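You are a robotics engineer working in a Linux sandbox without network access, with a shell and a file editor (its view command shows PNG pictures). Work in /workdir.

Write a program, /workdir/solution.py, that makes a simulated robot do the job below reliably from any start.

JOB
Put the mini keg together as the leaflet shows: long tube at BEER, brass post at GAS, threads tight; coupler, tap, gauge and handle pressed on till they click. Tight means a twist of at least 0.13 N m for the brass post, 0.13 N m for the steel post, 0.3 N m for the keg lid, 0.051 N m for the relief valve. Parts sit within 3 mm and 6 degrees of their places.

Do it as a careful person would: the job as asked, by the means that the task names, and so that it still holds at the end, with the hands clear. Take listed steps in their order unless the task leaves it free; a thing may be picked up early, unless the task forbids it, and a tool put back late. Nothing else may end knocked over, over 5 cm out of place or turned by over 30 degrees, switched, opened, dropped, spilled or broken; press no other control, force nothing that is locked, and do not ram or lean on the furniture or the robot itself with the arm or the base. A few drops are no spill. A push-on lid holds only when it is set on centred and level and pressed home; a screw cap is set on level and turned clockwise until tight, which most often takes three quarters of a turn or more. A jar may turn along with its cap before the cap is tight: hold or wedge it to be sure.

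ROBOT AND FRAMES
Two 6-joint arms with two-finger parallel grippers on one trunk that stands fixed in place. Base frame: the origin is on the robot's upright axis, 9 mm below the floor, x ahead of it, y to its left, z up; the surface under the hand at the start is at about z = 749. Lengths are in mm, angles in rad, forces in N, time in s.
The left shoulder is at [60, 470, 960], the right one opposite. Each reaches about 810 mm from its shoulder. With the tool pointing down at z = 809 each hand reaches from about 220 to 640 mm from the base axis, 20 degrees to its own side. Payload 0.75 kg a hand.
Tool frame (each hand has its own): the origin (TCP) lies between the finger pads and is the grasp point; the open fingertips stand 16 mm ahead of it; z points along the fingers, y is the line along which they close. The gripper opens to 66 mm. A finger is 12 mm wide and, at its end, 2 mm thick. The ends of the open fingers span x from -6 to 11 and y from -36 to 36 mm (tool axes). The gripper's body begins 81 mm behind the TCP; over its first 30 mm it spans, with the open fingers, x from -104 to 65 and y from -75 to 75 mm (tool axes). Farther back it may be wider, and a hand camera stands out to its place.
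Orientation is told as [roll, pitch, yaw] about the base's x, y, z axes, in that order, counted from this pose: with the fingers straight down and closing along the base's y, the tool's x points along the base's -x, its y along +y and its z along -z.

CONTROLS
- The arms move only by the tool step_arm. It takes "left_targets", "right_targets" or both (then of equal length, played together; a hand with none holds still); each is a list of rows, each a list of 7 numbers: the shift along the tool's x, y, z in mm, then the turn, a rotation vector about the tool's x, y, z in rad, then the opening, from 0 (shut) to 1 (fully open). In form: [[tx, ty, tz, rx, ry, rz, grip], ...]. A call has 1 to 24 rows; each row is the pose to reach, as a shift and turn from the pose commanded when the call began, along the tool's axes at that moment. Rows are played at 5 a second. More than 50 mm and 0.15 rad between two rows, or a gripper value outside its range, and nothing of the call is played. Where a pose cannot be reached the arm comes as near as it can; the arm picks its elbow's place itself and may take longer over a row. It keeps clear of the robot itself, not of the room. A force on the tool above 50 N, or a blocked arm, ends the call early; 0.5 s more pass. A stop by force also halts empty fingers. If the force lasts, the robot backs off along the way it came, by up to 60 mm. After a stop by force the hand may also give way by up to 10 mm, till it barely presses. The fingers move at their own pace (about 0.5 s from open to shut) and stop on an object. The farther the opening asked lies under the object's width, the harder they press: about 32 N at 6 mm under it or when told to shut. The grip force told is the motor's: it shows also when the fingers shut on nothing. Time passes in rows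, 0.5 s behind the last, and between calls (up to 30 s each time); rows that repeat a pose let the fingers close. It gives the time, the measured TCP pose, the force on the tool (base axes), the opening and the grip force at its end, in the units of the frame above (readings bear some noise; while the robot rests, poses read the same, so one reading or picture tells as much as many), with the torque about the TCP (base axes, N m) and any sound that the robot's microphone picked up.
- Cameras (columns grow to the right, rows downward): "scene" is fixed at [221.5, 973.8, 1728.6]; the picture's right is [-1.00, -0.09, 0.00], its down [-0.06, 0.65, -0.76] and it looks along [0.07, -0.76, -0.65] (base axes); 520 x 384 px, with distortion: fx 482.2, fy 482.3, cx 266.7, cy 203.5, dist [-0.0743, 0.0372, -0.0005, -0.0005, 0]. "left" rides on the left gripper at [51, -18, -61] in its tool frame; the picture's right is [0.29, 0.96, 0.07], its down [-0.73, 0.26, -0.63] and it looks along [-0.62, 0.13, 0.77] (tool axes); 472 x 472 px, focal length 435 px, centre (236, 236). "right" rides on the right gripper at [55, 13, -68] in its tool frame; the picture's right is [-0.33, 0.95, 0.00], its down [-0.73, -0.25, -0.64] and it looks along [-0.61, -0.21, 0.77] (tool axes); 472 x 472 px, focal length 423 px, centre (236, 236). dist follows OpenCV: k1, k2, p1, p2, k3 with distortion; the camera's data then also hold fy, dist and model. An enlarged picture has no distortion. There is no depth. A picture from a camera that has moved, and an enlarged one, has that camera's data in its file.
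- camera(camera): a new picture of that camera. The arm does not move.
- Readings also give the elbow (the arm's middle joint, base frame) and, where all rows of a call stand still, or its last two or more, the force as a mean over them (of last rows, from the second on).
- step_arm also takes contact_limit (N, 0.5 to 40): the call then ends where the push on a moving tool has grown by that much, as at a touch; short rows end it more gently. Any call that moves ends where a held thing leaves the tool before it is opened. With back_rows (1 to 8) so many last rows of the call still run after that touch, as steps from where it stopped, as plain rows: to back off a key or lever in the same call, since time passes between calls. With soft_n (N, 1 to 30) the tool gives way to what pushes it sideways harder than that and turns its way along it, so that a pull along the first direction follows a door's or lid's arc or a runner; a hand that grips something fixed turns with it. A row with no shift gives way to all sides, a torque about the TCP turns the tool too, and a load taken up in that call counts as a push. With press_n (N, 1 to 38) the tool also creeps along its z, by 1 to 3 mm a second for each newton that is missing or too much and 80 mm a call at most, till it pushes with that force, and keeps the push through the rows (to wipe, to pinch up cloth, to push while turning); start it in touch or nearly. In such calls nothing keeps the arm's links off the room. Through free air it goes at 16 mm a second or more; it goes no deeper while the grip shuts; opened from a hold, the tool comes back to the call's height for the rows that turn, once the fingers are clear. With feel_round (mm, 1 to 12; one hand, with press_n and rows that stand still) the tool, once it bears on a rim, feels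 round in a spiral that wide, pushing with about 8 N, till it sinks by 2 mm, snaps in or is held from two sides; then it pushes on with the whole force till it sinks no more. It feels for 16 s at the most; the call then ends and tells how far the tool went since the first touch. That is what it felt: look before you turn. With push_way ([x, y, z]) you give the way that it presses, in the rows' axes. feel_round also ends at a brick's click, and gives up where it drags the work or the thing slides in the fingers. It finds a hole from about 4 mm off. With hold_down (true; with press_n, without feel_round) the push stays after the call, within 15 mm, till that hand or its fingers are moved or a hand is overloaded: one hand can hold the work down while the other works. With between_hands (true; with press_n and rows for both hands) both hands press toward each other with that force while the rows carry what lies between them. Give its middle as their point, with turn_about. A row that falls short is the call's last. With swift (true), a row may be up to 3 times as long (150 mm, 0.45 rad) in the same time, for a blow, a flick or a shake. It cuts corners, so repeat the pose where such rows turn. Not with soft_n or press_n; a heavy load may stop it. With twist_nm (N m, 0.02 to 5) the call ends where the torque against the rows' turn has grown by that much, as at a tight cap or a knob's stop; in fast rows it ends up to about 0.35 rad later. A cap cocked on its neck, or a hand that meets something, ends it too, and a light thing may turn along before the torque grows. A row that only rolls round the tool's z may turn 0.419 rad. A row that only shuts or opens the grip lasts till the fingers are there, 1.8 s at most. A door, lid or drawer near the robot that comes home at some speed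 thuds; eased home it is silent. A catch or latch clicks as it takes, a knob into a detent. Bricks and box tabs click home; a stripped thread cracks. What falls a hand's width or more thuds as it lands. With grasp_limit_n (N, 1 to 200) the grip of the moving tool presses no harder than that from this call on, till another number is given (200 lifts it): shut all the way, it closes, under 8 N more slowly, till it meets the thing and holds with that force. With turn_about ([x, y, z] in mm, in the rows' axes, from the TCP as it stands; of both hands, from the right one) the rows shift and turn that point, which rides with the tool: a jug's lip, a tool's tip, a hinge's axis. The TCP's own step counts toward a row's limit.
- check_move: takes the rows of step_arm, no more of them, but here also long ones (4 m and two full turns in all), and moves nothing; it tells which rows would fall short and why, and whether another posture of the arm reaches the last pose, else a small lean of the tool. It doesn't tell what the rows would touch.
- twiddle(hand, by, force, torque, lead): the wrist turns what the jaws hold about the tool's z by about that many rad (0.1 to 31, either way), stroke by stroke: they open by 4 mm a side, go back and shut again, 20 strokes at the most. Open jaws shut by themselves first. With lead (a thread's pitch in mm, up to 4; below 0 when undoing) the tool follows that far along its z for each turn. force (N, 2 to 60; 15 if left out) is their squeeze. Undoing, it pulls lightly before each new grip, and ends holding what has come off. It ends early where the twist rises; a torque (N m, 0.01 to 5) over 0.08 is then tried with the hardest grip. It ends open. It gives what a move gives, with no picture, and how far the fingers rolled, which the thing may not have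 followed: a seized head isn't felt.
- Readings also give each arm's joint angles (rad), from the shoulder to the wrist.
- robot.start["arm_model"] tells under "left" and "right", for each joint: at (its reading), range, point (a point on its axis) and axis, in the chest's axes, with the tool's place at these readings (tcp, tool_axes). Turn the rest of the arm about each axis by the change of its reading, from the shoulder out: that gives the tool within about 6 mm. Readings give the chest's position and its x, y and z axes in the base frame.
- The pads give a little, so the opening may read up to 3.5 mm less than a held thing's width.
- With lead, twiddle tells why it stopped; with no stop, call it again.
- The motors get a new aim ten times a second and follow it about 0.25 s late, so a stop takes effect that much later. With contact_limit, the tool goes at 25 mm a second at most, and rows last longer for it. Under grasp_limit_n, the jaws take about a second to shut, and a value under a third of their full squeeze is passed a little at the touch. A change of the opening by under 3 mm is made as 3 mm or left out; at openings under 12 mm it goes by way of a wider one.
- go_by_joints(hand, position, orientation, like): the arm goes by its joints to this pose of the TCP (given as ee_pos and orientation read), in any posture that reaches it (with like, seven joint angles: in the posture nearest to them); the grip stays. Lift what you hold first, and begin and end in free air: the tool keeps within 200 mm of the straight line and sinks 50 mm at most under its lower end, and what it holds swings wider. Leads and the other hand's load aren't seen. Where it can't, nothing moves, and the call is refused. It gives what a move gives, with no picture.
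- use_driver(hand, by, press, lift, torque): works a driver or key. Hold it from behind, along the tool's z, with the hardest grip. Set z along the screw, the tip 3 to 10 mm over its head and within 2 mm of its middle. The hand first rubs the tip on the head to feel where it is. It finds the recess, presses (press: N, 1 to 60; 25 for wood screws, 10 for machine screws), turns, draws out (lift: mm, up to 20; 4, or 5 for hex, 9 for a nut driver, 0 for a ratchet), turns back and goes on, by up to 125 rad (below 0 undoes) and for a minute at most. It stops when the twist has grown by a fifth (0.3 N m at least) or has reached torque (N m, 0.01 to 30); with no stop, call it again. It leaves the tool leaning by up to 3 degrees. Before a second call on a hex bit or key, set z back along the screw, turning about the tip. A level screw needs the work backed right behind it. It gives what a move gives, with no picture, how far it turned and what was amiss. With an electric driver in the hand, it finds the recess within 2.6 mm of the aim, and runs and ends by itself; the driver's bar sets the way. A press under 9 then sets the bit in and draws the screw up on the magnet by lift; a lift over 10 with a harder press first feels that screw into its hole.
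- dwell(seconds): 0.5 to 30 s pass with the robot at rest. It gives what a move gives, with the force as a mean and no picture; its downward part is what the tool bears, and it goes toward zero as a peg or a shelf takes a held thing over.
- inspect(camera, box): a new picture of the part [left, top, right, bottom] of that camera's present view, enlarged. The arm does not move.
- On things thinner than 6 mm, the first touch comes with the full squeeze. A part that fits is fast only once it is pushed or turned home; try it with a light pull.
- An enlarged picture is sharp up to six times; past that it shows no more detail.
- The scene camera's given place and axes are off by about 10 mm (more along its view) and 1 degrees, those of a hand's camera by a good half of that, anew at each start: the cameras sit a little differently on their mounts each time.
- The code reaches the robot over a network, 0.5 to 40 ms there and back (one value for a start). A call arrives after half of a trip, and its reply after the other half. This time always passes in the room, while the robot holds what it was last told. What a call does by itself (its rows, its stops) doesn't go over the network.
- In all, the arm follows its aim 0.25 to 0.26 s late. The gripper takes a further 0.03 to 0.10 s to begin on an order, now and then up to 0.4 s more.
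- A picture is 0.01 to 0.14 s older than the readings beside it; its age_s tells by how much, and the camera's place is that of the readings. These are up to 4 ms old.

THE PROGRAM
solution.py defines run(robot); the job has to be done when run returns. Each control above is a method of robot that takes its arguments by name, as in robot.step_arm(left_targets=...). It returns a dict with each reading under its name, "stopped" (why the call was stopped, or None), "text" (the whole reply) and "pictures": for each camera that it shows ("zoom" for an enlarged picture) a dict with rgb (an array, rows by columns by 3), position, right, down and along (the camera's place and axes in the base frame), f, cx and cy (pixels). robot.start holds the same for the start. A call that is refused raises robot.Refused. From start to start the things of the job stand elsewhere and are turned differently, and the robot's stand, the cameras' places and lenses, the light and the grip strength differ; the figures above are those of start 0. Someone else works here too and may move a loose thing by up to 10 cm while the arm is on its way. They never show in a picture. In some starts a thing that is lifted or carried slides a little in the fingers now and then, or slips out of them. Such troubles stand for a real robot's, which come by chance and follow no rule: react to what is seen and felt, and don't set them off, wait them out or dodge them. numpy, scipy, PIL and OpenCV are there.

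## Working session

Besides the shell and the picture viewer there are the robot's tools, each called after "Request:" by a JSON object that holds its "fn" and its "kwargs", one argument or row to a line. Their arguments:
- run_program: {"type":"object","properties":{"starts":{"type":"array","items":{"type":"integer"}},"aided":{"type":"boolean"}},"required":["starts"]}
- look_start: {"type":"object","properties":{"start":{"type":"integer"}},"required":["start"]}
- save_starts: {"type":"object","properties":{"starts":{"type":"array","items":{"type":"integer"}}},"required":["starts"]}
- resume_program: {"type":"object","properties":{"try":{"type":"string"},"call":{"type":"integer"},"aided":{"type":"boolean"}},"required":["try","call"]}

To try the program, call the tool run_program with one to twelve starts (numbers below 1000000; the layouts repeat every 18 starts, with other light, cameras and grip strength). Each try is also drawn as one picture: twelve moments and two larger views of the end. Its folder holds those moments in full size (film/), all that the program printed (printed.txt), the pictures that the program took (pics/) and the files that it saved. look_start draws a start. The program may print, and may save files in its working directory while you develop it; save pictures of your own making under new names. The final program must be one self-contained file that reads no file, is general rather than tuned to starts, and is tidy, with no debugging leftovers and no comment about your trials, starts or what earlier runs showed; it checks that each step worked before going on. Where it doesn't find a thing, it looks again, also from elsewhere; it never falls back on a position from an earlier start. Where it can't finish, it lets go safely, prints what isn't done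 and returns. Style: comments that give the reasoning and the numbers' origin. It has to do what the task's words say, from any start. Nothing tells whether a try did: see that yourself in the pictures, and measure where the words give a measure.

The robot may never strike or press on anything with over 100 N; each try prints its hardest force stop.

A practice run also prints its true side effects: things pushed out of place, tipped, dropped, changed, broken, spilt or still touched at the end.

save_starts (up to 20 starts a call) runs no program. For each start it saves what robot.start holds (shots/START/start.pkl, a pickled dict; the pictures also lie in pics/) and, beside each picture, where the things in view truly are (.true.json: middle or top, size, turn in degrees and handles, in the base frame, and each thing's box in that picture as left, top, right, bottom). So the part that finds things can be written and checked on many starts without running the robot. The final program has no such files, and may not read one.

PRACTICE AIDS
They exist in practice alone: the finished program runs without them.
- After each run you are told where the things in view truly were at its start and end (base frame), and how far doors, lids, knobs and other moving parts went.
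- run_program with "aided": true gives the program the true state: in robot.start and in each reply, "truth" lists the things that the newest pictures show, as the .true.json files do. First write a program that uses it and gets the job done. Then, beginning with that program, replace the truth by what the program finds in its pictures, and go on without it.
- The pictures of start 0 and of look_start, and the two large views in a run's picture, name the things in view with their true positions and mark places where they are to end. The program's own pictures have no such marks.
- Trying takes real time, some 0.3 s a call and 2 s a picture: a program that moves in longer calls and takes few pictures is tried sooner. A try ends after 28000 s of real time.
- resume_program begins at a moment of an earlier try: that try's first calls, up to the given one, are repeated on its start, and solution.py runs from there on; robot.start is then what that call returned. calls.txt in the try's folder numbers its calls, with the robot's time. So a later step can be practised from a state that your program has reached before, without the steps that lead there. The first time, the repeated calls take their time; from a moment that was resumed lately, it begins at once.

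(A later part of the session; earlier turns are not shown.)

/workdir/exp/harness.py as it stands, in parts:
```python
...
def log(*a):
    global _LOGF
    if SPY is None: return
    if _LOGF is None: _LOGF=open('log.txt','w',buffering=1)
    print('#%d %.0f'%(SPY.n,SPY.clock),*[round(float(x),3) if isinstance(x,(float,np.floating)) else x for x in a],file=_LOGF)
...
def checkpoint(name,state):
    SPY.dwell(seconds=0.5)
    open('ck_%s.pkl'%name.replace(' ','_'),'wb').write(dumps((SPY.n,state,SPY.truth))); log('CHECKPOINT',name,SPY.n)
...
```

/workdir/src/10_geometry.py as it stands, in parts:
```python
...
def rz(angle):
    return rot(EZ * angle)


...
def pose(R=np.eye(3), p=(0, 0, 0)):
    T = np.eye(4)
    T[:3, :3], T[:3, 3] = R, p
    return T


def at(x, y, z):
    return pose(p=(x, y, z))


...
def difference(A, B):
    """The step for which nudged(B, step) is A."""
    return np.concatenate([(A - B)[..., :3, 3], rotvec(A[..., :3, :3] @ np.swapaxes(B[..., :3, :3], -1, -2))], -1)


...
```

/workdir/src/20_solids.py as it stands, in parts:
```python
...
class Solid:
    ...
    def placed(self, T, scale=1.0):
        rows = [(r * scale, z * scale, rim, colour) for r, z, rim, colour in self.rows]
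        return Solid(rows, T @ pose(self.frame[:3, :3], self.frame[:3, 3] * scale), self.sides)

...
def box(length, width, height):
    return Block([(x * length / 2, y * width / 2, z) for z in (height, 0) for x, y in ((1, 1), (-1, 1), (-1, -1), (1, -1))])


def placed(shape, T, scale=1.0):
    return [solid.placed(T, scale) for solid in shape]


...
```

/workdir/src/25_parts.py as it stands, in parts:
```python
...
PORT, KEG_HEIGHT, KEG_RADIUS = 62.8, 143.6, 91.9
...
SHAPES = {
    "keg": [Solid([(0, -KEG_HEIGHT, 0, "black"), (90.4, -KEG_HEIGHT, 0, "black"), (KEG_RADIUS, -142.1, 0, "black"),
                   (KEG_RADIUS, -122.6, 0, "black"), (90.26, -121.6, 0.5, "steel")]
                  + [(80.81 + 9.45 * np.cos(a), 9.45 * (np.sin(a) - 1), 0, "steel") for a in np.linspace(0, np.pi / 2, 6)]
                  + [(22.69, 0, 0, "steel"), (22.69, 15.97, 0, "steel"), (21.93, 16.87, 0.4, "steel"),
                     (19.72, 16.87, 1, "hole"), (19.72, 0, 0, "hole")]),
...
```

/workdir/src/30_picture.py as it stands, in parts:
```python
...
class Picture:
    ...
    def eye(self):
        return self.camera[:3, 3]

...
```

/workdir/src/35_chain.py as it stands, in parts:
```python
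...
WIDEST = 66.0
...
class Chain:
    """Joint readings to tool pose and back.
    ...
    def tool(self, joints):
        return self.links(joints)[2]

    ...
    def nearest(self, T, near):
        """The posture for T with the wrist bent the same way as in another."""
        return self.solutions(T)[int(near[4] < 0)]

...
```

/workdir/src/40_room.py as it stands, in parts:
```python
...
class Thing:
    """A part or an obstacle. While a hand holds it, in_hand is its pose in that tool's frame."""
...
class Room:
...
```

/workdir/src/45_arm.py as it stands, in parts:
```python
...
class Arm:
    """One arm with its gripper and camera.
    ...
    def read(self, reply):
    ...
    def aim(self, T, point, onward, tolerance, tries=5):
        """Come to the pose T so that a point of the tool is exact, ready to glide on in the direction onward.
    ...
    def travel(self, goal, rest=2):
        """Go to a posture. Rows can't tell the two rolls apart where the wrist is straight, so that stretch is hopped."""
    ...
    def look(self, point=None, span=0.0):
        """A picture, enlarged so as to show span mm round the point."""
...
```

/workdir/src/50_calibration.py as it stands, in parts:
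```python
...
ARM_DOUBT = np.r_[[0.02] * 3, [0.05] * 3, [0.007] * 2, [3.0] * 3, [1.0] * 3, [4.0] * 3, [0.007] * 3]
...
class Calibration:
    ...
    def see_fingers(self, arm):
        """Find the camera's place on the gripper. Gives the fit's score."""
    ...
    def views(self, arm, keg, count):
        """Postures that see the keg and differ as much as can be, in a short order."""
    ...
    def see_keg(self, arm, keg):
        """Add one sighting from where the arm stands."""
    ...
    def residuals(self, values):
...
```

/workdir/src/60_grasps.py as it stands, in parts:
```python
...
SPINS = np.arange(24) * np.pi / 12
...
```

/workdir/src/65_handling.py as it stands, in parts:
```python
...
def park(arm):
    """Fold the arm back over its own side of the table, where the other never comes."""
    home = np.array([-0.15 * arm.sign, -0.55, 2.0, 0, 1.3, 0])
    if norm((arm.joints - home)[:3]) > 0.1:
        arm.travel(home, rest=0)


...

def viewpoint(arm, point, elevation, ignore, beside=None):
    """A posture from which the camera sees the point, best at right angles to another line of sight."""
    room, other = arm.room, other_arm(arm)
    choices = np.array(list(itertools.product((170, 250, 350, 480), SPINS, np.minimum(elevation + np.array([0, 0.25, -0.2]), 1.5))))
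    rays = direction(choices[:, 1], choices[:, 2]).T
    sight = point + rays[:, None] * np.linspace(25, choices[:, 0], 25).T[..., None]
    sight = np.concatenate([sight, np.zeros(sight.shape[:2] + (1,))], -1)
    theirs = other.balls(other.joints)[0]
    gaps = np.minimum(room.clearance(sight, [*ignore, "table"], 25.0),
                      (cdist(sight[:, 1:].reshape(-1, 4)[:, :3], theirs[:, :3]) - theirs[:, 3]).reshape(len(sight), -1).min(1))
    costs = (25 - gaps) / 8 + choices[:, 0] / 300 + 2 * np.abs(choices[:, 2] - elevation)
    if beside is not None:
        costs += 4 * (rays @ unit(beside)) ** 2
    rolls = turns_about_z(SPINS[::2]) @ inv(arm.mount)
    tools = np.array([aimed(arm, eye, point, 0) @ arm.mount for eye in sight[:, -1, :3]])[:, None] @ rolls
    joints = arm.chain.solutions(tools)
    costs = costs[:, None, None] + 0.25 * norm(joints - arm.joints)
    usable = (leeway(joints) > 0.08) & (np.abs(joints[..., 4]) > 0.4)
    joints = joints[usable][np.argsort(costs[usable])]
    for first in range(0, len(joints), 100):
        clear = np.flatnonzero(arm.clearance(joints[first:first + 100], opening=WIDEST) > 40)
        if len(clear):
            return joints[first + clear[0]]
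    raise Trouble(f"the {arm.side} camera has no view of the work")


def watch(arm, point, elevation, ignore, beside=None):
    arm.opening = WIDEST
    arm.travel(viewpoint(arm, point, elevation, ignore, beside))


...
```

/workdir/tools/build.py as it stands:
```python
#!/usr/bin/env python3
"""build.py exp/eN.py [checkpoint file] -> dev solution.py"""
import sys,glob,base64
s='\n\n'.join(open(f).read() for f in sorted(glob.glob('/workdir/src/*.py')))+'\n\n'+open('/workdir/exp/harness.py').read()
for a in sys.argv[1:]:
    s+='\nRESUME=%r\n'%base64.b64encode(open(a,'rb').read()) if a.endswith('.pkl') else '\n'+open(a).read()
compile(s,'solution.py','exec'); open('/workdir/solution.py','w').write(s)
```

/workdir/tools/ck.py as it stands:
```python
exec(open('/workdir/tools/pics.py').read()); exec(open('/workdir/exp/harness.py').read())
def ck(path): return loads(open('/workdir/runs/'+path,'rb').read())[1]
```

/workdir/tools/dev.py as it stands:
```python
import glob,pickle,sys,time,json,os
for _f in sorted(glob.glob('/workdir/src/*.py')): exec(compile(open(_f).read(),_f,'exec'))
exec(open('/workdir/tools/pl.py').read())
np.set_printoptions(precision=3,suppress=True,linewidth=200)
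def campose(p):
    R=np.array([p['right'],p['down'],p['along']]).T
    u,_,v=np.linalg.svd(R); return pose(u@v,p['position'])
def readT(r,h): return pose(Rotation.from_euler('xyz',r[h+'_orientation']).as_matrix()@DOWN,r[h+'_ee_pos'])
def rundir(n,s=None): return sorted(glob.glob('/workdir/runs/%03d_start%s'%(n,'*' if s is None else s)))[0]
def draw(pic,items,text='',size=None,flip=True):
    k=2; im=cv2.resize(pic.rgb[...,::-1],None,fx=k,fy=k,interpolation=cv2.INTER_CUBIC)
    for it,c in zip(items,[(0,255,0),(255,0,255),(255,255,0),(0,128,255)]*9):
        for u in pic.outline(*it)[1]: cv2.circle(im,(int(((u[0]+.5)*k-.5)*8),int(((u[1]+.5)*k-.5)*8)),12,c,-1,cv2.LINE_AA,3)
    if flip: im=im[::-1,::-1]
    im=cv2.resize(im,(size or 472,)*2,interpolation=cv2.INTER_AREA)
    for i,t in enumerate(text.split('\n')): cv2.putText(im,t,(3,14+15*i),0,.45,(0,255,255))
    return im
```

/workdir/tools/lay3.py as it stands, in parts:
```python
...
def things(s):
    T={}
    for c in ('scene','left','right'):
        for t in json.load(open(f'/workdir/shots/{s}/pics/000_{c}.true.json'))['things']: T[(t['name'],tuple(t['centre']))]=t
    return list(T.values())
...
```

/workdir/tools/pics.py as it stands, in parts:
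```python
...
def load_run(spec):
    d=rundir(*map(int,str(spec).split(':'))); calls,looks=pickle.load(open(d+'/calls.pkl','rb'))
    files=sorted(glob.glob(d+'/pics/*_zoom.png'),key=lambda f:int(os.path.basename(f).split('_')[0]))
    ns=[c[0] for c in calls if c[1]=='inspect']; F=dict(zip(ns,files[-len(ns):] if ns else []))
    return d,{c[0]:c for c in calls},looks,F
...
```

```bash
cd /workdir && grep -v aim runs/031_start7/log.txt | cut -c1-170; python3 tools/pics.py 31 4 300 876-990
```

```text
#884 1209    in [0.628 0.397 0.656 0.001 0.004 0.001]
#884 1209 width 14.6 [  7.7 -10.    2.5]
#885 1210 push 0 [ 0.821  0.301 -0.25  -0.004  0.002  0.003] [ 6.1 -6.6 12.5] 14.6 None
#886 1211 push 4 [ 0.922  0.104 -0.355 -0.006 -0.     0.003] [ 4.6 -5.4 15. ] 14.6 None
#887 1212 push 8 [ 0.414  0.8   -0.452 -0.002  0.002  0.003] [-3.6  4.7  8.9] 14.6 None
#888 1212 push 12 [ 0.313  0.9   -0.452 -0.002  0.002  0.003] [-4.5  3.2 13.2] 14.6 None
#889 1213 push 16 [ 0.209  1.1   -0.653 -0.002  0.002  0.003] [-1.6  1.4 19.9] 14.6 None
#890 1214 push 20 [ 0.308  1.198 -0.649 -0.002  0.004  0.003] [-0.9 -0.2 19.3] 14.6 None
#891 1215 push 24 [ 0.206  1.298 -0.749 -0.002  0.004  0.003] [-1.5  1.3 22.1] 14.6 None
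#892 1215   >> go_by_joints None {'heard': 'snap'}
#892 1215 push 28 [ 0.505  1.102 -1.554 -0.004  0.002  0.003] [ 0.5 -2.2 22.9] 15.0 snap
#893 1216 push 32 [ 0.708  0.903 -1.653 -0.004  0.002  0.003] [ 6.1 -7.2 37.5] 15.0 None
#900 1219 SEEN coupler 0.424 [-62.676   0.406  16.266] [ 0.003 -0.006 -0.075]
#901 1219 TRUTH coupler [([391.0, 52.0, 944.0], 179.0, 0, [914.0, 974.0])]
#902 1221 CHECKPOINT oncoupler 902
#903 1221 TRUTH gauge [([415.0, -196.0, 745.0], -71.0, 90, [735.0, 754.0])]
#903 1221 TRUTH mini keg [([321.0, 41.0, 825.0], -177.0, 0, [735.0, 914.0])]
#908 1232 examine gauge 0.558 [ 446.145 -182.484  744.265] [-0.005  1.    -0.   ]
#908 1232 plan gauge right 1.945 True tilt 1.571 42.847 [392.543  47.722 962.898]
#910 1238 relook 0.733 [ 0.177 -0.164 -0.379 -0.004 -0.009 -0.002]
#915 1242    in [-0.355 -0.733 -0.204 -0.007  0.     0.003]
#916 1244 take gauge 41.1 42.847 32.3
#924 1256   keg 0.811 [ 0.027  0.642 -0.023  0.     0.    -0.007]
#924 1256   part 0.484 318.666 [-0.111  0.27   0.446  0.041  0.016 -0.016] in keg [-62.349  -0.049  86.731]
#932 1260   keg 0.834 [ 0.037  0.323 -0.031  0.     0.    -0.004]
#932 1260   part 0.535 370.086 [-0.051 -0.169 -0.502 -0.021 -0.015  0.015] in keg [-62.51    0.033  71.908]
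#933 1261 sink [-63.095   0.508  67.372] lag 0.912 [-0.6  0.5  3. ]
#934 1262 sink [-62.932   0.033  60.683] lag -0.59 [0.1 0.6 1.9]
#935 1263 sink [-63.213  -0.05   59.885] lag 1.105 [-0.5 -0.1  2.8]
#936 1264 sink [-63.145  -0.286  59.813] lag 3.024 [-1.8 -0.4  4.9]
#944 1269 SEEN gauge 0.527 [-62.779  -0.531  59.831] [-0.016  0.001  0.011]
#945 1269 TRUTH gauge [([392.0, 45.0, 993.0], -177.0, 0, [963.0, 1023.0])]
#946 1271 CHECKPOINT gauge 946
#952 1287    in [ 0.162 -0.467 -0.093  0.001 -0.     0.002]
#953 1289 turn -0.011 18.7
#954 1290 roll 0.011 got 0.007 lag 0.004 moved [ 0.  -0.1  0. ] F [ 4.3 -4.1  0.7] Tz 0.03 18.7
#957 1293 TRUTH gauge [([391.0, 45.0, 993.0], -177.0, 0, [963.0, 1023.0])]
#957 1293 TRUTH mini keg [([321.0, 41.0, 825.0], -177.0, 0, [735.0, 914.0])]
#970 1310   >> go_by_joints None {'heard': 'snap'}
#970 1310    in [-14.326  18.968 -14.234  -0.002   0.002  -0.002]
#970 1310 width 9.5 [ 4.1 -5.6  2.7]
#971 1311 push 0 [ -2.411   7.81  -14.772   0.003   0.002   0.002] [-7.9 13.5 -2.1] 9.2 None
#972 1311 push 4 [ -0.909   7.419 -15.975   0.002  -0.      0.006] [-8.  13.6  1.2] 9.2 None
#973 1312 push 8 [ -0.392   7.318 -16.065   0.008   0.002   0.008] [-9.4 12.8  5.2] 8.8 None
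#974 1313 push 12 [  0.124   6.917 -16.055   0.009   0.004   0.008] [-6.3 12.2 10.8] 8.8 None
#975 1314 push 16 [  0.419   6.92  -16.061   0.008   0.002   0.008] [-5.7  9.  14.6] 8.8 None
#976 1314 push 20 [  0.422   7.018 -16.356   0.009   0.004   0.008] [-9.3 14.5 14.2] 8.8 None
#977 1315 push 24 [  1.613   7.624 -18.352   0.012   0.006   0.011] [-3.1  8.1 19.1] 9.2 None
20
```

View /tmp/m.png

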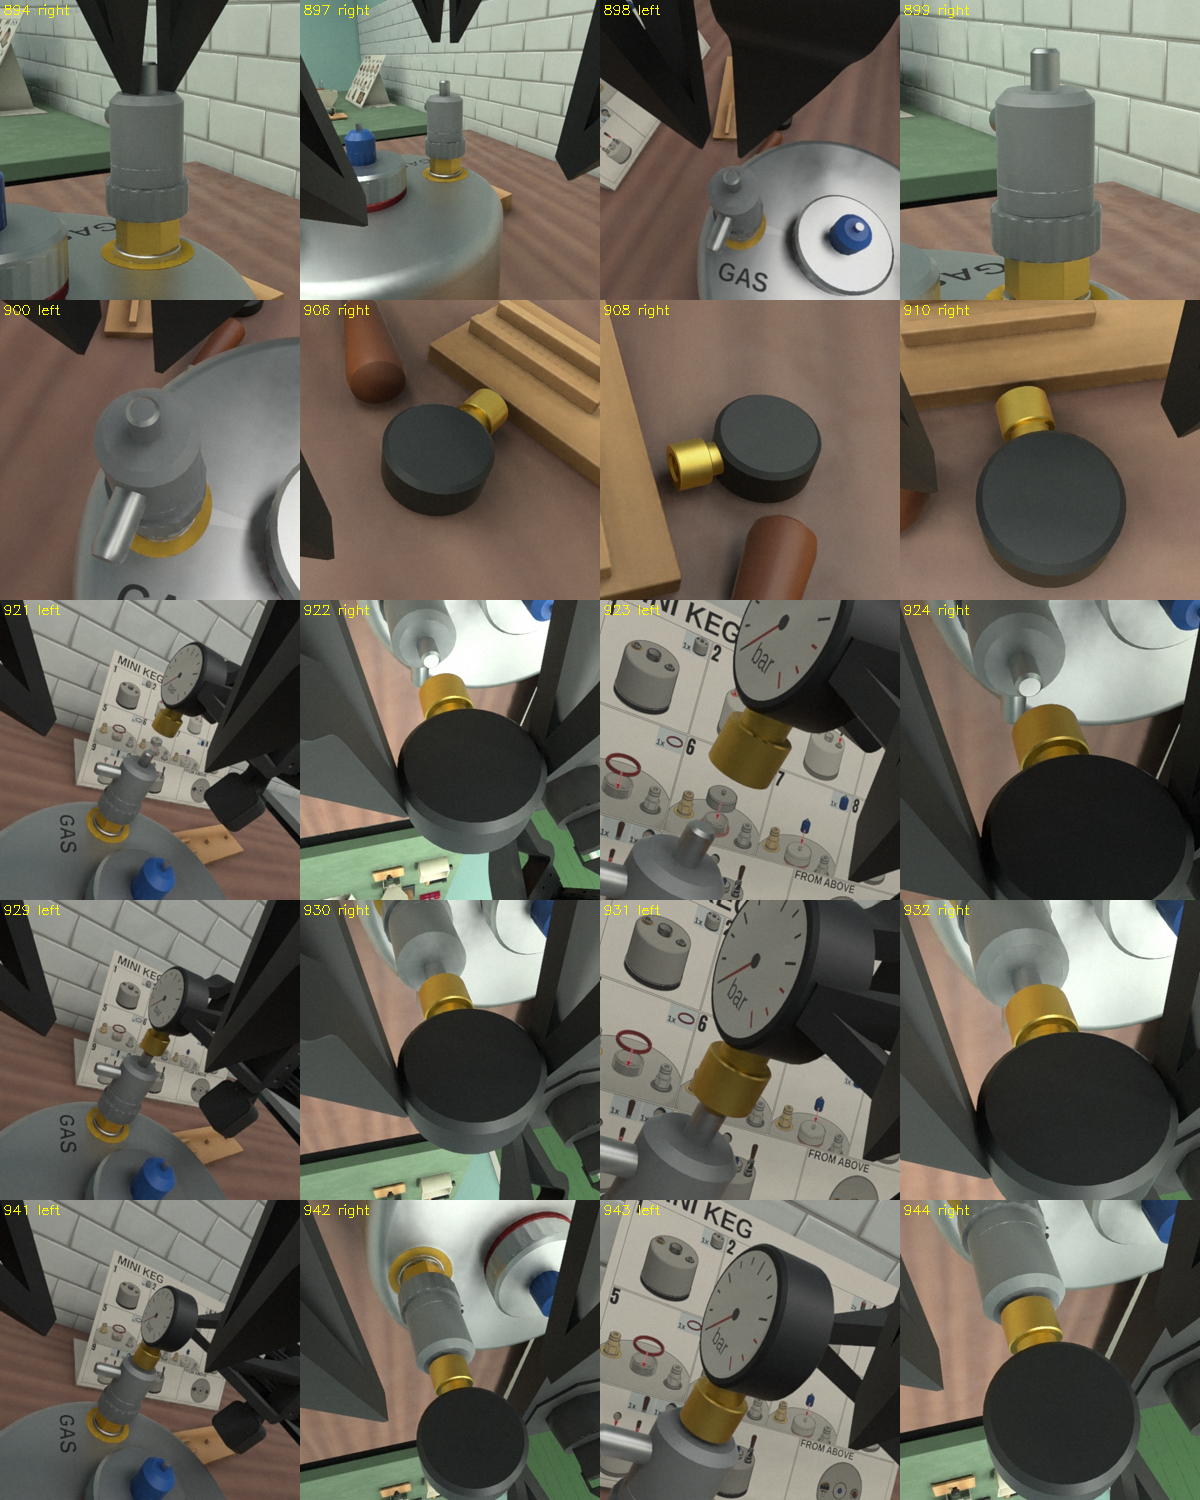

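```bash
cd /workdir && grep -n "#9[56][0-9]" runs/031_start7/log.txt | cut -c1-150; cat > /tmp/k.py <<'E'
exec(open('/workdir/tools/ck.py').read())
d,C,looks,F=load_run('31')
for n in list(range(879,894))+list(range(958,978)):
    c=C[n]
    if c[1]!='go_by_joints': print(n,c[1],c[3].get('clock')); continue
    side=c[2]['hand']; sg=1 if side=='left' else -1; signs=np.array([-sg,1,1,-sg,1,-sg]); ch=Chain(np.array([60,470.*sg,960]))
    cmd=np.delete(c[2]['like'],2)*signs; q=ch.nearest(readT(c[3],side),cmd)
    print(n,c[3]['clock'],cmd,((q-cmd)*1000).round(1),c[3][side+'_contact_force'])
print(C[970][3]['text'][:600])
E
python3 /tmp/k.py
```

```text
40:#951 1286    aim [ 0.291 -0.51   0.233]
41:#952 1287    in [ 0.162 -0.467 -0.093  0.001 -0.     0.002]
42:#953 1289 turn -0.011 18.7
43:#954 1290 roll 0.011 got 0.007 lag 0.004 moved [ 0.  -0.1  0. ] F [ 4.3 -4.1  0.7] Tz 0.03 18.7
44:#957 1293 TRUTH gauge [([391.0, 45.0, 993.0], -177.0, 0, [963.0, 1023.0])]
45:#957 1293 TRUTH mini keg [([321.0, 41.0, 825.0], -177.0, 0, [735.0, 914.0])]
46:#961 1302    aim [-6.934  7.941 -7.757]
47:#963 1303    aim [-5.335  7.325 -2.45 ]
48:#965 1305    aim [-6.258  7.794 -9.005]
49:#967 1307    aim [-8.257 10.284 -8.23 ]
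50:#969 1308    aim [-11.393  14.841 -10.887]
879 step_arm 1205.2
880 1206.0 [-0.929  0.754  0.592  0.02   1.78   0.643] [ 3.5 31.6  7.1 -5.6 -1.9 -3. ] [6.0, -7.2, 1.7]
881 1206.8 [-0.916  0.701  0.63   0.007  1.753  0.63 ] [-4.7 48.8 -1.2  4.8  1.9  1.2] [7.2, -10.2, 2.9]
882 1207.6 [-0.926  0.753  0.595  0.018  1.782  0.645] [  4.1   0.2  25.4  -4.5 -11.3  -2.1] [-6.7, 8.9, -3.6]
883 1208.5 [-0.914  0.7    0.632  0.005  1.755  0.632] [ -2.9  53.6 -10.2   2.6   9.6   2.6] [5.4, -5.6, 1.5]
884 1209.3 [-0.914  0.681  0.728  0.005  1.679  0.632] [ -2.5  54.1 -13.1   2.6  11.9   2.6] [7.7, -10.0, 2.5]
885 1210.1 [-0.914  0.723  0.725  0.005  1.681  0.632] [-1.8  5.5  4.2  1.2 -4.   1. ] [6.1, -6.6, 12.5]
886 1210.9 [-0.914  0.73   0.733  0.005  1.678  0.632] [-2.1 -3.3  0.4  1.6 -5.3  0.8] [4.6, -5.4, 15.0]
887 1211.6 [-0.914  0.737  0.737  0.005  1.677  0.632] [ -2.3 -10.4  -3.9   2.4  -0.8   0.7] [-3.6, 4.7, 8.9]
888 1212.4 [-0.914  0.744  0.742  0.005  1.677  0.632] [ -2.4 -18.4  -6.7   2.4  -1.1   0.6] [-4.5, 3.2, 13.2]
889 1213.1 [-0.914  0.751  0.746  0.005  1.677  0.632] [ -2.3 -27.2  -7.2   2.4  -3.    0.7] [-1.6, 1.4, 19.9]
890 1213.9 [-0.914  0.758  0.751  0.005  1.676  0.632] [ -1.5 -32.9 -14.6   0.8   0.1   1.4] [-0.9, -0.2, 19.3]
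891 1214.7 [-0.914  0.766  0.755  0.005  1.676  0.632] [ -1.5 -41.1 -16.5   0.8  -1.1   1.3] [-1.5, 1.3, 22.1]
892 1215.4 [-0.914  0.773  0.759  0.005  1.676  0.632] [ -1.5 -50.1 -14.8   1.2  -7.7   1.4] [0.5, -2.2, 22.9]
893 1216.2 [-0.914  0.779  0.767  0.005  1.672  0.632] [ -1.4 -55.1 -25.3   1.2  -3.5   1.5] [6.1, -7.2, 37.5]
958 step_arm 1296.3
959 step_arm 1300.1
960 1300.9 [-0.929  0.819  0.172  0.02   2.081  0.627] [  5.   18.3  77.3  -5.6 -28.5   0.4] [0.5, -0.2, -1.8]
961 1301.7 [-0.917  0.871  0.191  0.007  2.064  0.64 ] [ -4.6 -24.6  71.2   5.8 -25.7  -4.2] [-0.8, 2.2, 0.4]
962 1302.6 [-0.927  0.849  0.101  0.017  2.111  0.628] [  1.5 -11.5 134.8   0.8 -60.2  -0.5] [-0.3, 0.3, -2.1]
963 1303.4 [-0.915  0.901  0.12   0.004  2.094  0.641] [ -3.3 -79.1 169.9   3.7 -82.2  -4.4] [0.3, -0.1, 1.9]
964 1304.3 [-0.928  0.881  0.042  0.018  2.145  0.628] [   2.6 -105.5  308.3   -5.4 -157.9   -3.4] [3.1, -4.9, 1.4]
965 1305.1 [-0.916  0.934  0.061  0.005  2.128  0.641] [  -4.6 -126.   280.9    5.8 -137.6   -5.3] [0.6, -2.1, 1.8]
966 1306.0 [-0.927  0.923 -0.048  0.018  2.192  0.629] [   2.9 -191.6  481.    -5.7 -241.6   -4.1] [6.1, -8.2, 4.3]
967 1306.8 [-0.915  0.975 -0.029  0.005  2.174  0.642] [  -4.2 -211.3  452.9    4.1 -221.7   -6.4] [-5.9, 6.6, -3.9]
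968 1307.7 [-0.928  0.99  -0.187  0.018  2.261  0.63 ] [   4.3 -330.6  758.6   -9.4 -379.5   -5.4] [6.5, -8.7, 3.7]
969 1308.5 [-0.915  1.043 -0.168  0.005  2.244  0.643] [  -2.5 -352.3  738.2    0.6 -366.7   -6. ] [-8.1, 8.9, -4.2]
970 1309.5 [-0.917  1.181 -0.395  0.008  2.332  0.643] [  -1.6 -562.8 1168.8   -0.3 -587.4   -2.8] [4.1, -5.6, 2.7]
971 1310.6 [-0.916  1.086 -0.161  0.008  2.193  0.643] [   1.9 -351.4  726.9    3.  -352.9   -2.5] [-7.9, 13.5, -2.1]
972 1311.3 [-0.916  1.091 -0.151  0.008  2.189  0.643] [   3.5 -353.1  715.1    3.5 -353.1   -4.8] [-8.0, 13.6, 1.2]
973 1312.1 [-0.916  1.093 -0.133  0.008  2.18   0.643] [   3.4 -341.   671.3    5.5 -326.5   -6.1] [-9.4, 12.8, 5.2]
974 1312.8 [-0.916  1.1   -0.128  0.008  2.179  0.643] [   3.9 -336.5  645.3    5.1 -313.2   -5.7] [-6.3, 12.2, 10.8]
975 1313.6 [-0.916  1.107 -0.125  0.008  2.18   0.643] [   4.1 -347.4  648.5    5.6 -319.2   -5.3] [-5.7, 9.0, 14.6]
976 1314.4 [-0.916  1.114 -0.121  0.008  2.18   0.643] [   4.4 -350.8  638.5    5.1 -314.1   -5.1] [-9.3, 14.5, 14.2]
977 1315.1 [-0.916  1.12  -0.114  0.008  2.177  0.643] [   6.8 -352.9  631.1    5.3 -312.    -5.7] [-3.1, 8.1, 19.1]
clock: 1309.5
left_ee_pos: [376.1, 58.9, 1023.9]
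left_orientation: [0.009, 0.0, -1.557]
left_contact_force: [4.1, -5.6, 2.7]
left_torque: [0.06, 0.1, -0.02]
left_grip_width: 9.5
left_grasp_force: 0.1
left_joint angles: [0.918, 0.62, 0.0, 0.771, -0.007, 1.747, -0.641]
left_elbow: [195.0, 293.0, 1169.8]
right_ee_pos: [367.0, -35.5, 980.5]
right_orientation: [1.149, -0.318, 0.569]
right_contact_force: [-4.2, -4.0, 0.7]
right_torque: [-0.01, 0.06, 0.12]
right_grip_width: 65.6
right_grasp_force: 0.1
right_joint angles: [0.609, 0.513, 0.0, 1.52, 1.274, 1.244, -0.723]
right_elbow: [223.0, -355.8, 119
```

```bash
cd /workdir
python3 tools/lay3.py
```

```text
{'mini keg': {0: 64}, 'short gas tube': {0: 62}, 'poppet': {0: 115}, 'long dip tube': {0: 63}, 'lid seal': {0: 64}, 'brass post': {90: 59, 0: 4}, 'gas coupler': {93: 64}, 'steel post': {90: 60, 0: 4}, 'beer tap': {94: 64}, 'keg lid': {0: 62}, 'relief valve': {90: 60}, 'pressure gauge': {90: 63}, 'tap handle': {86: 61, 87: 3}, 'tube rack': {0: 53}, 'drying board': {0: 50}, 'mini keg leaflet': {0: 7}}
[16, 17, 16, 16, 16, 17, 17, 16, 17, 16, 16, 17, 16, 16, 16, 16, 17, 15]
6
(19, 'tap handle', [266.0, -436.0, 750.0], [269.0, -444.0, 750.0], 86, 86, 125.0, -78.0)
(21, 'tap handle', [452.0, -369.0, 760.0], [446.0, -384.0, 760.0], 86, 86, -119.0, -126.0)
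(57, 'tap handle', [452.0, -369.0, 760.0], [459.0, -363.0, 760.0], 86, 86, -119.0, -116.0)
(25, 'tap handle', [413.0, -127.0, 746.0], [420.0, -135.0, 746.0], 86, 86, 151.0, -7.0)
(30, 'tap handle', [428.0, -367.0, 746.0], [449.0, -363.0, 746.0], 86, 87, 33.0, -167.0)
(48, 'tap handle', [428.0, -367.0, 746.0], [409.0, -383.0, 746.0], 86, 86, 33.0, 23.0)
```

View /tmp/m.png

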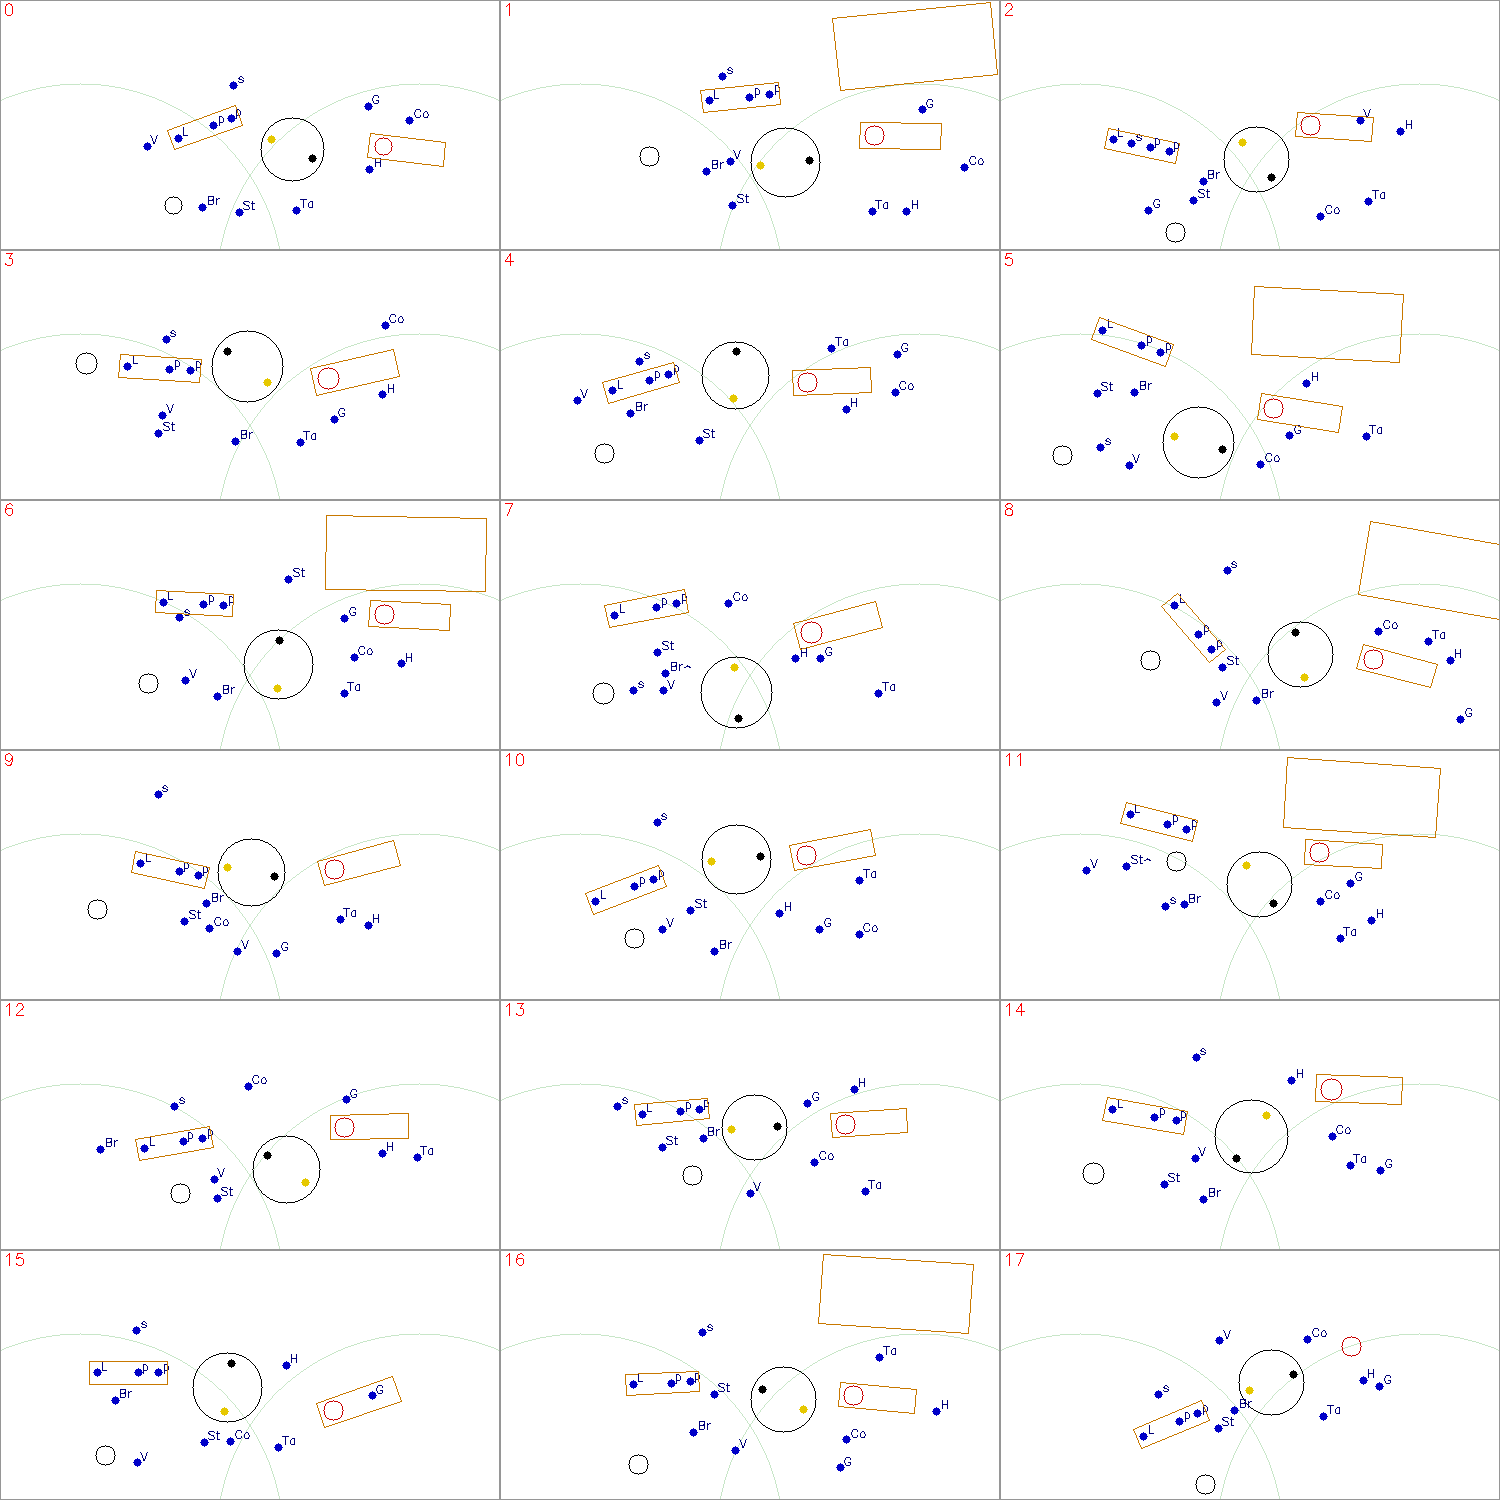

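```bash
cd /workdir && python3 - <<'E'
p='src/65_handling.py'; s=open(p).read()
s=s.replace('def viewpoint(arm, point, elevation, ignore, beside=None):','def viewpoint(arm, point, elevation, ignore, beside, far):')
s=s.replace('''    choices = np.array(list(itertools.product((170, 250, 350, 480), SPINS, np.minimum(elevation + np.array([0, 0.25, -0.2]), 1.5))))
''','''    elevations = np.unique(np.clip(elevation + np.array([-0.45, -0.2, 0, 0.25, 0.55]), 0.15, 1.5))
    choices = np.array(list(itertools.product(far + np.array([0, 80, 180, 310]), SPINS, elevations)))
''')
s=s.replace('''def watch(arm, point, elevation, ignore, beside=None):
    arm.opening = WIDEST
    arm.travel(viewpoint(arm, point, elevation, ignore, beside))''','''def watch(arm, point, elevation, ignore, beside=None, far=170.0):
    arm.opening = WIDEST
    arm.travel(viewpoint(arm, point, elevation, ignore, beside, far))''')
open(p,'w').write(s)
E
cat > exp/e24.py <<'E'
def main(robot,state):
    room=Room(); arms=[Arm(robot,s,room) for s in('left','right')]
    unknown=[Thing('clutter',[box(700,1500,190)],at(540,0,760)),Thing('back',[box(300,1500,290)],at(760,0,760))]
    room.things+=unknown
    cal=Calibration(room)
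    for a in arms:
        park(a); log('fingers',cal.see_fingers(a),difference(a.mount,cal.mounts[a]))
    for a in arms:
        watch(a,np.array([450,0,880.]),1.1,unknown,far=450); a.look(); log('KEGVIEW'); park(a)
    robot.camera(camera='scene'); t=robot.truth['mini keg'][0]
    keg=Thing('keg',placed(SHAPES['keg'],np.eye(4),room.scale),pose(rz(np.radians(t['yaw'])),t['centre'][:2]+[740+KEG_HEIGHT*room.scale])); room.things.append(keg)
    for a in arms:
        for q in cal.views(a,keg,12):
            a.travel(q); cal.see_keg(a,keg)
        park(a)
    r=cal.residuals(cal.values); log('cal',room.scale,room.table,keg.place,r[45:].std()); log(cal.values[:40].reshape(2,20)*ARM_DOUBT)
    room.keg=keg; room.cal=cal; checkpoint('cal',room)
    for a in arms:
        for x,y in((330,550),(330,330),(330,110),(600,110),(600,330),(600,550)):
            watch(a,np.array([x,y*a.sign,room.table]),1.5,room.things,far=430); a.look(); log('SURVEY',(a.tool@a.mount)[:3,3])
        park(a)
    checkpoint('survey',room)
E
python3 tools/build.py exp/e24.py
```

```text
(no output)
```

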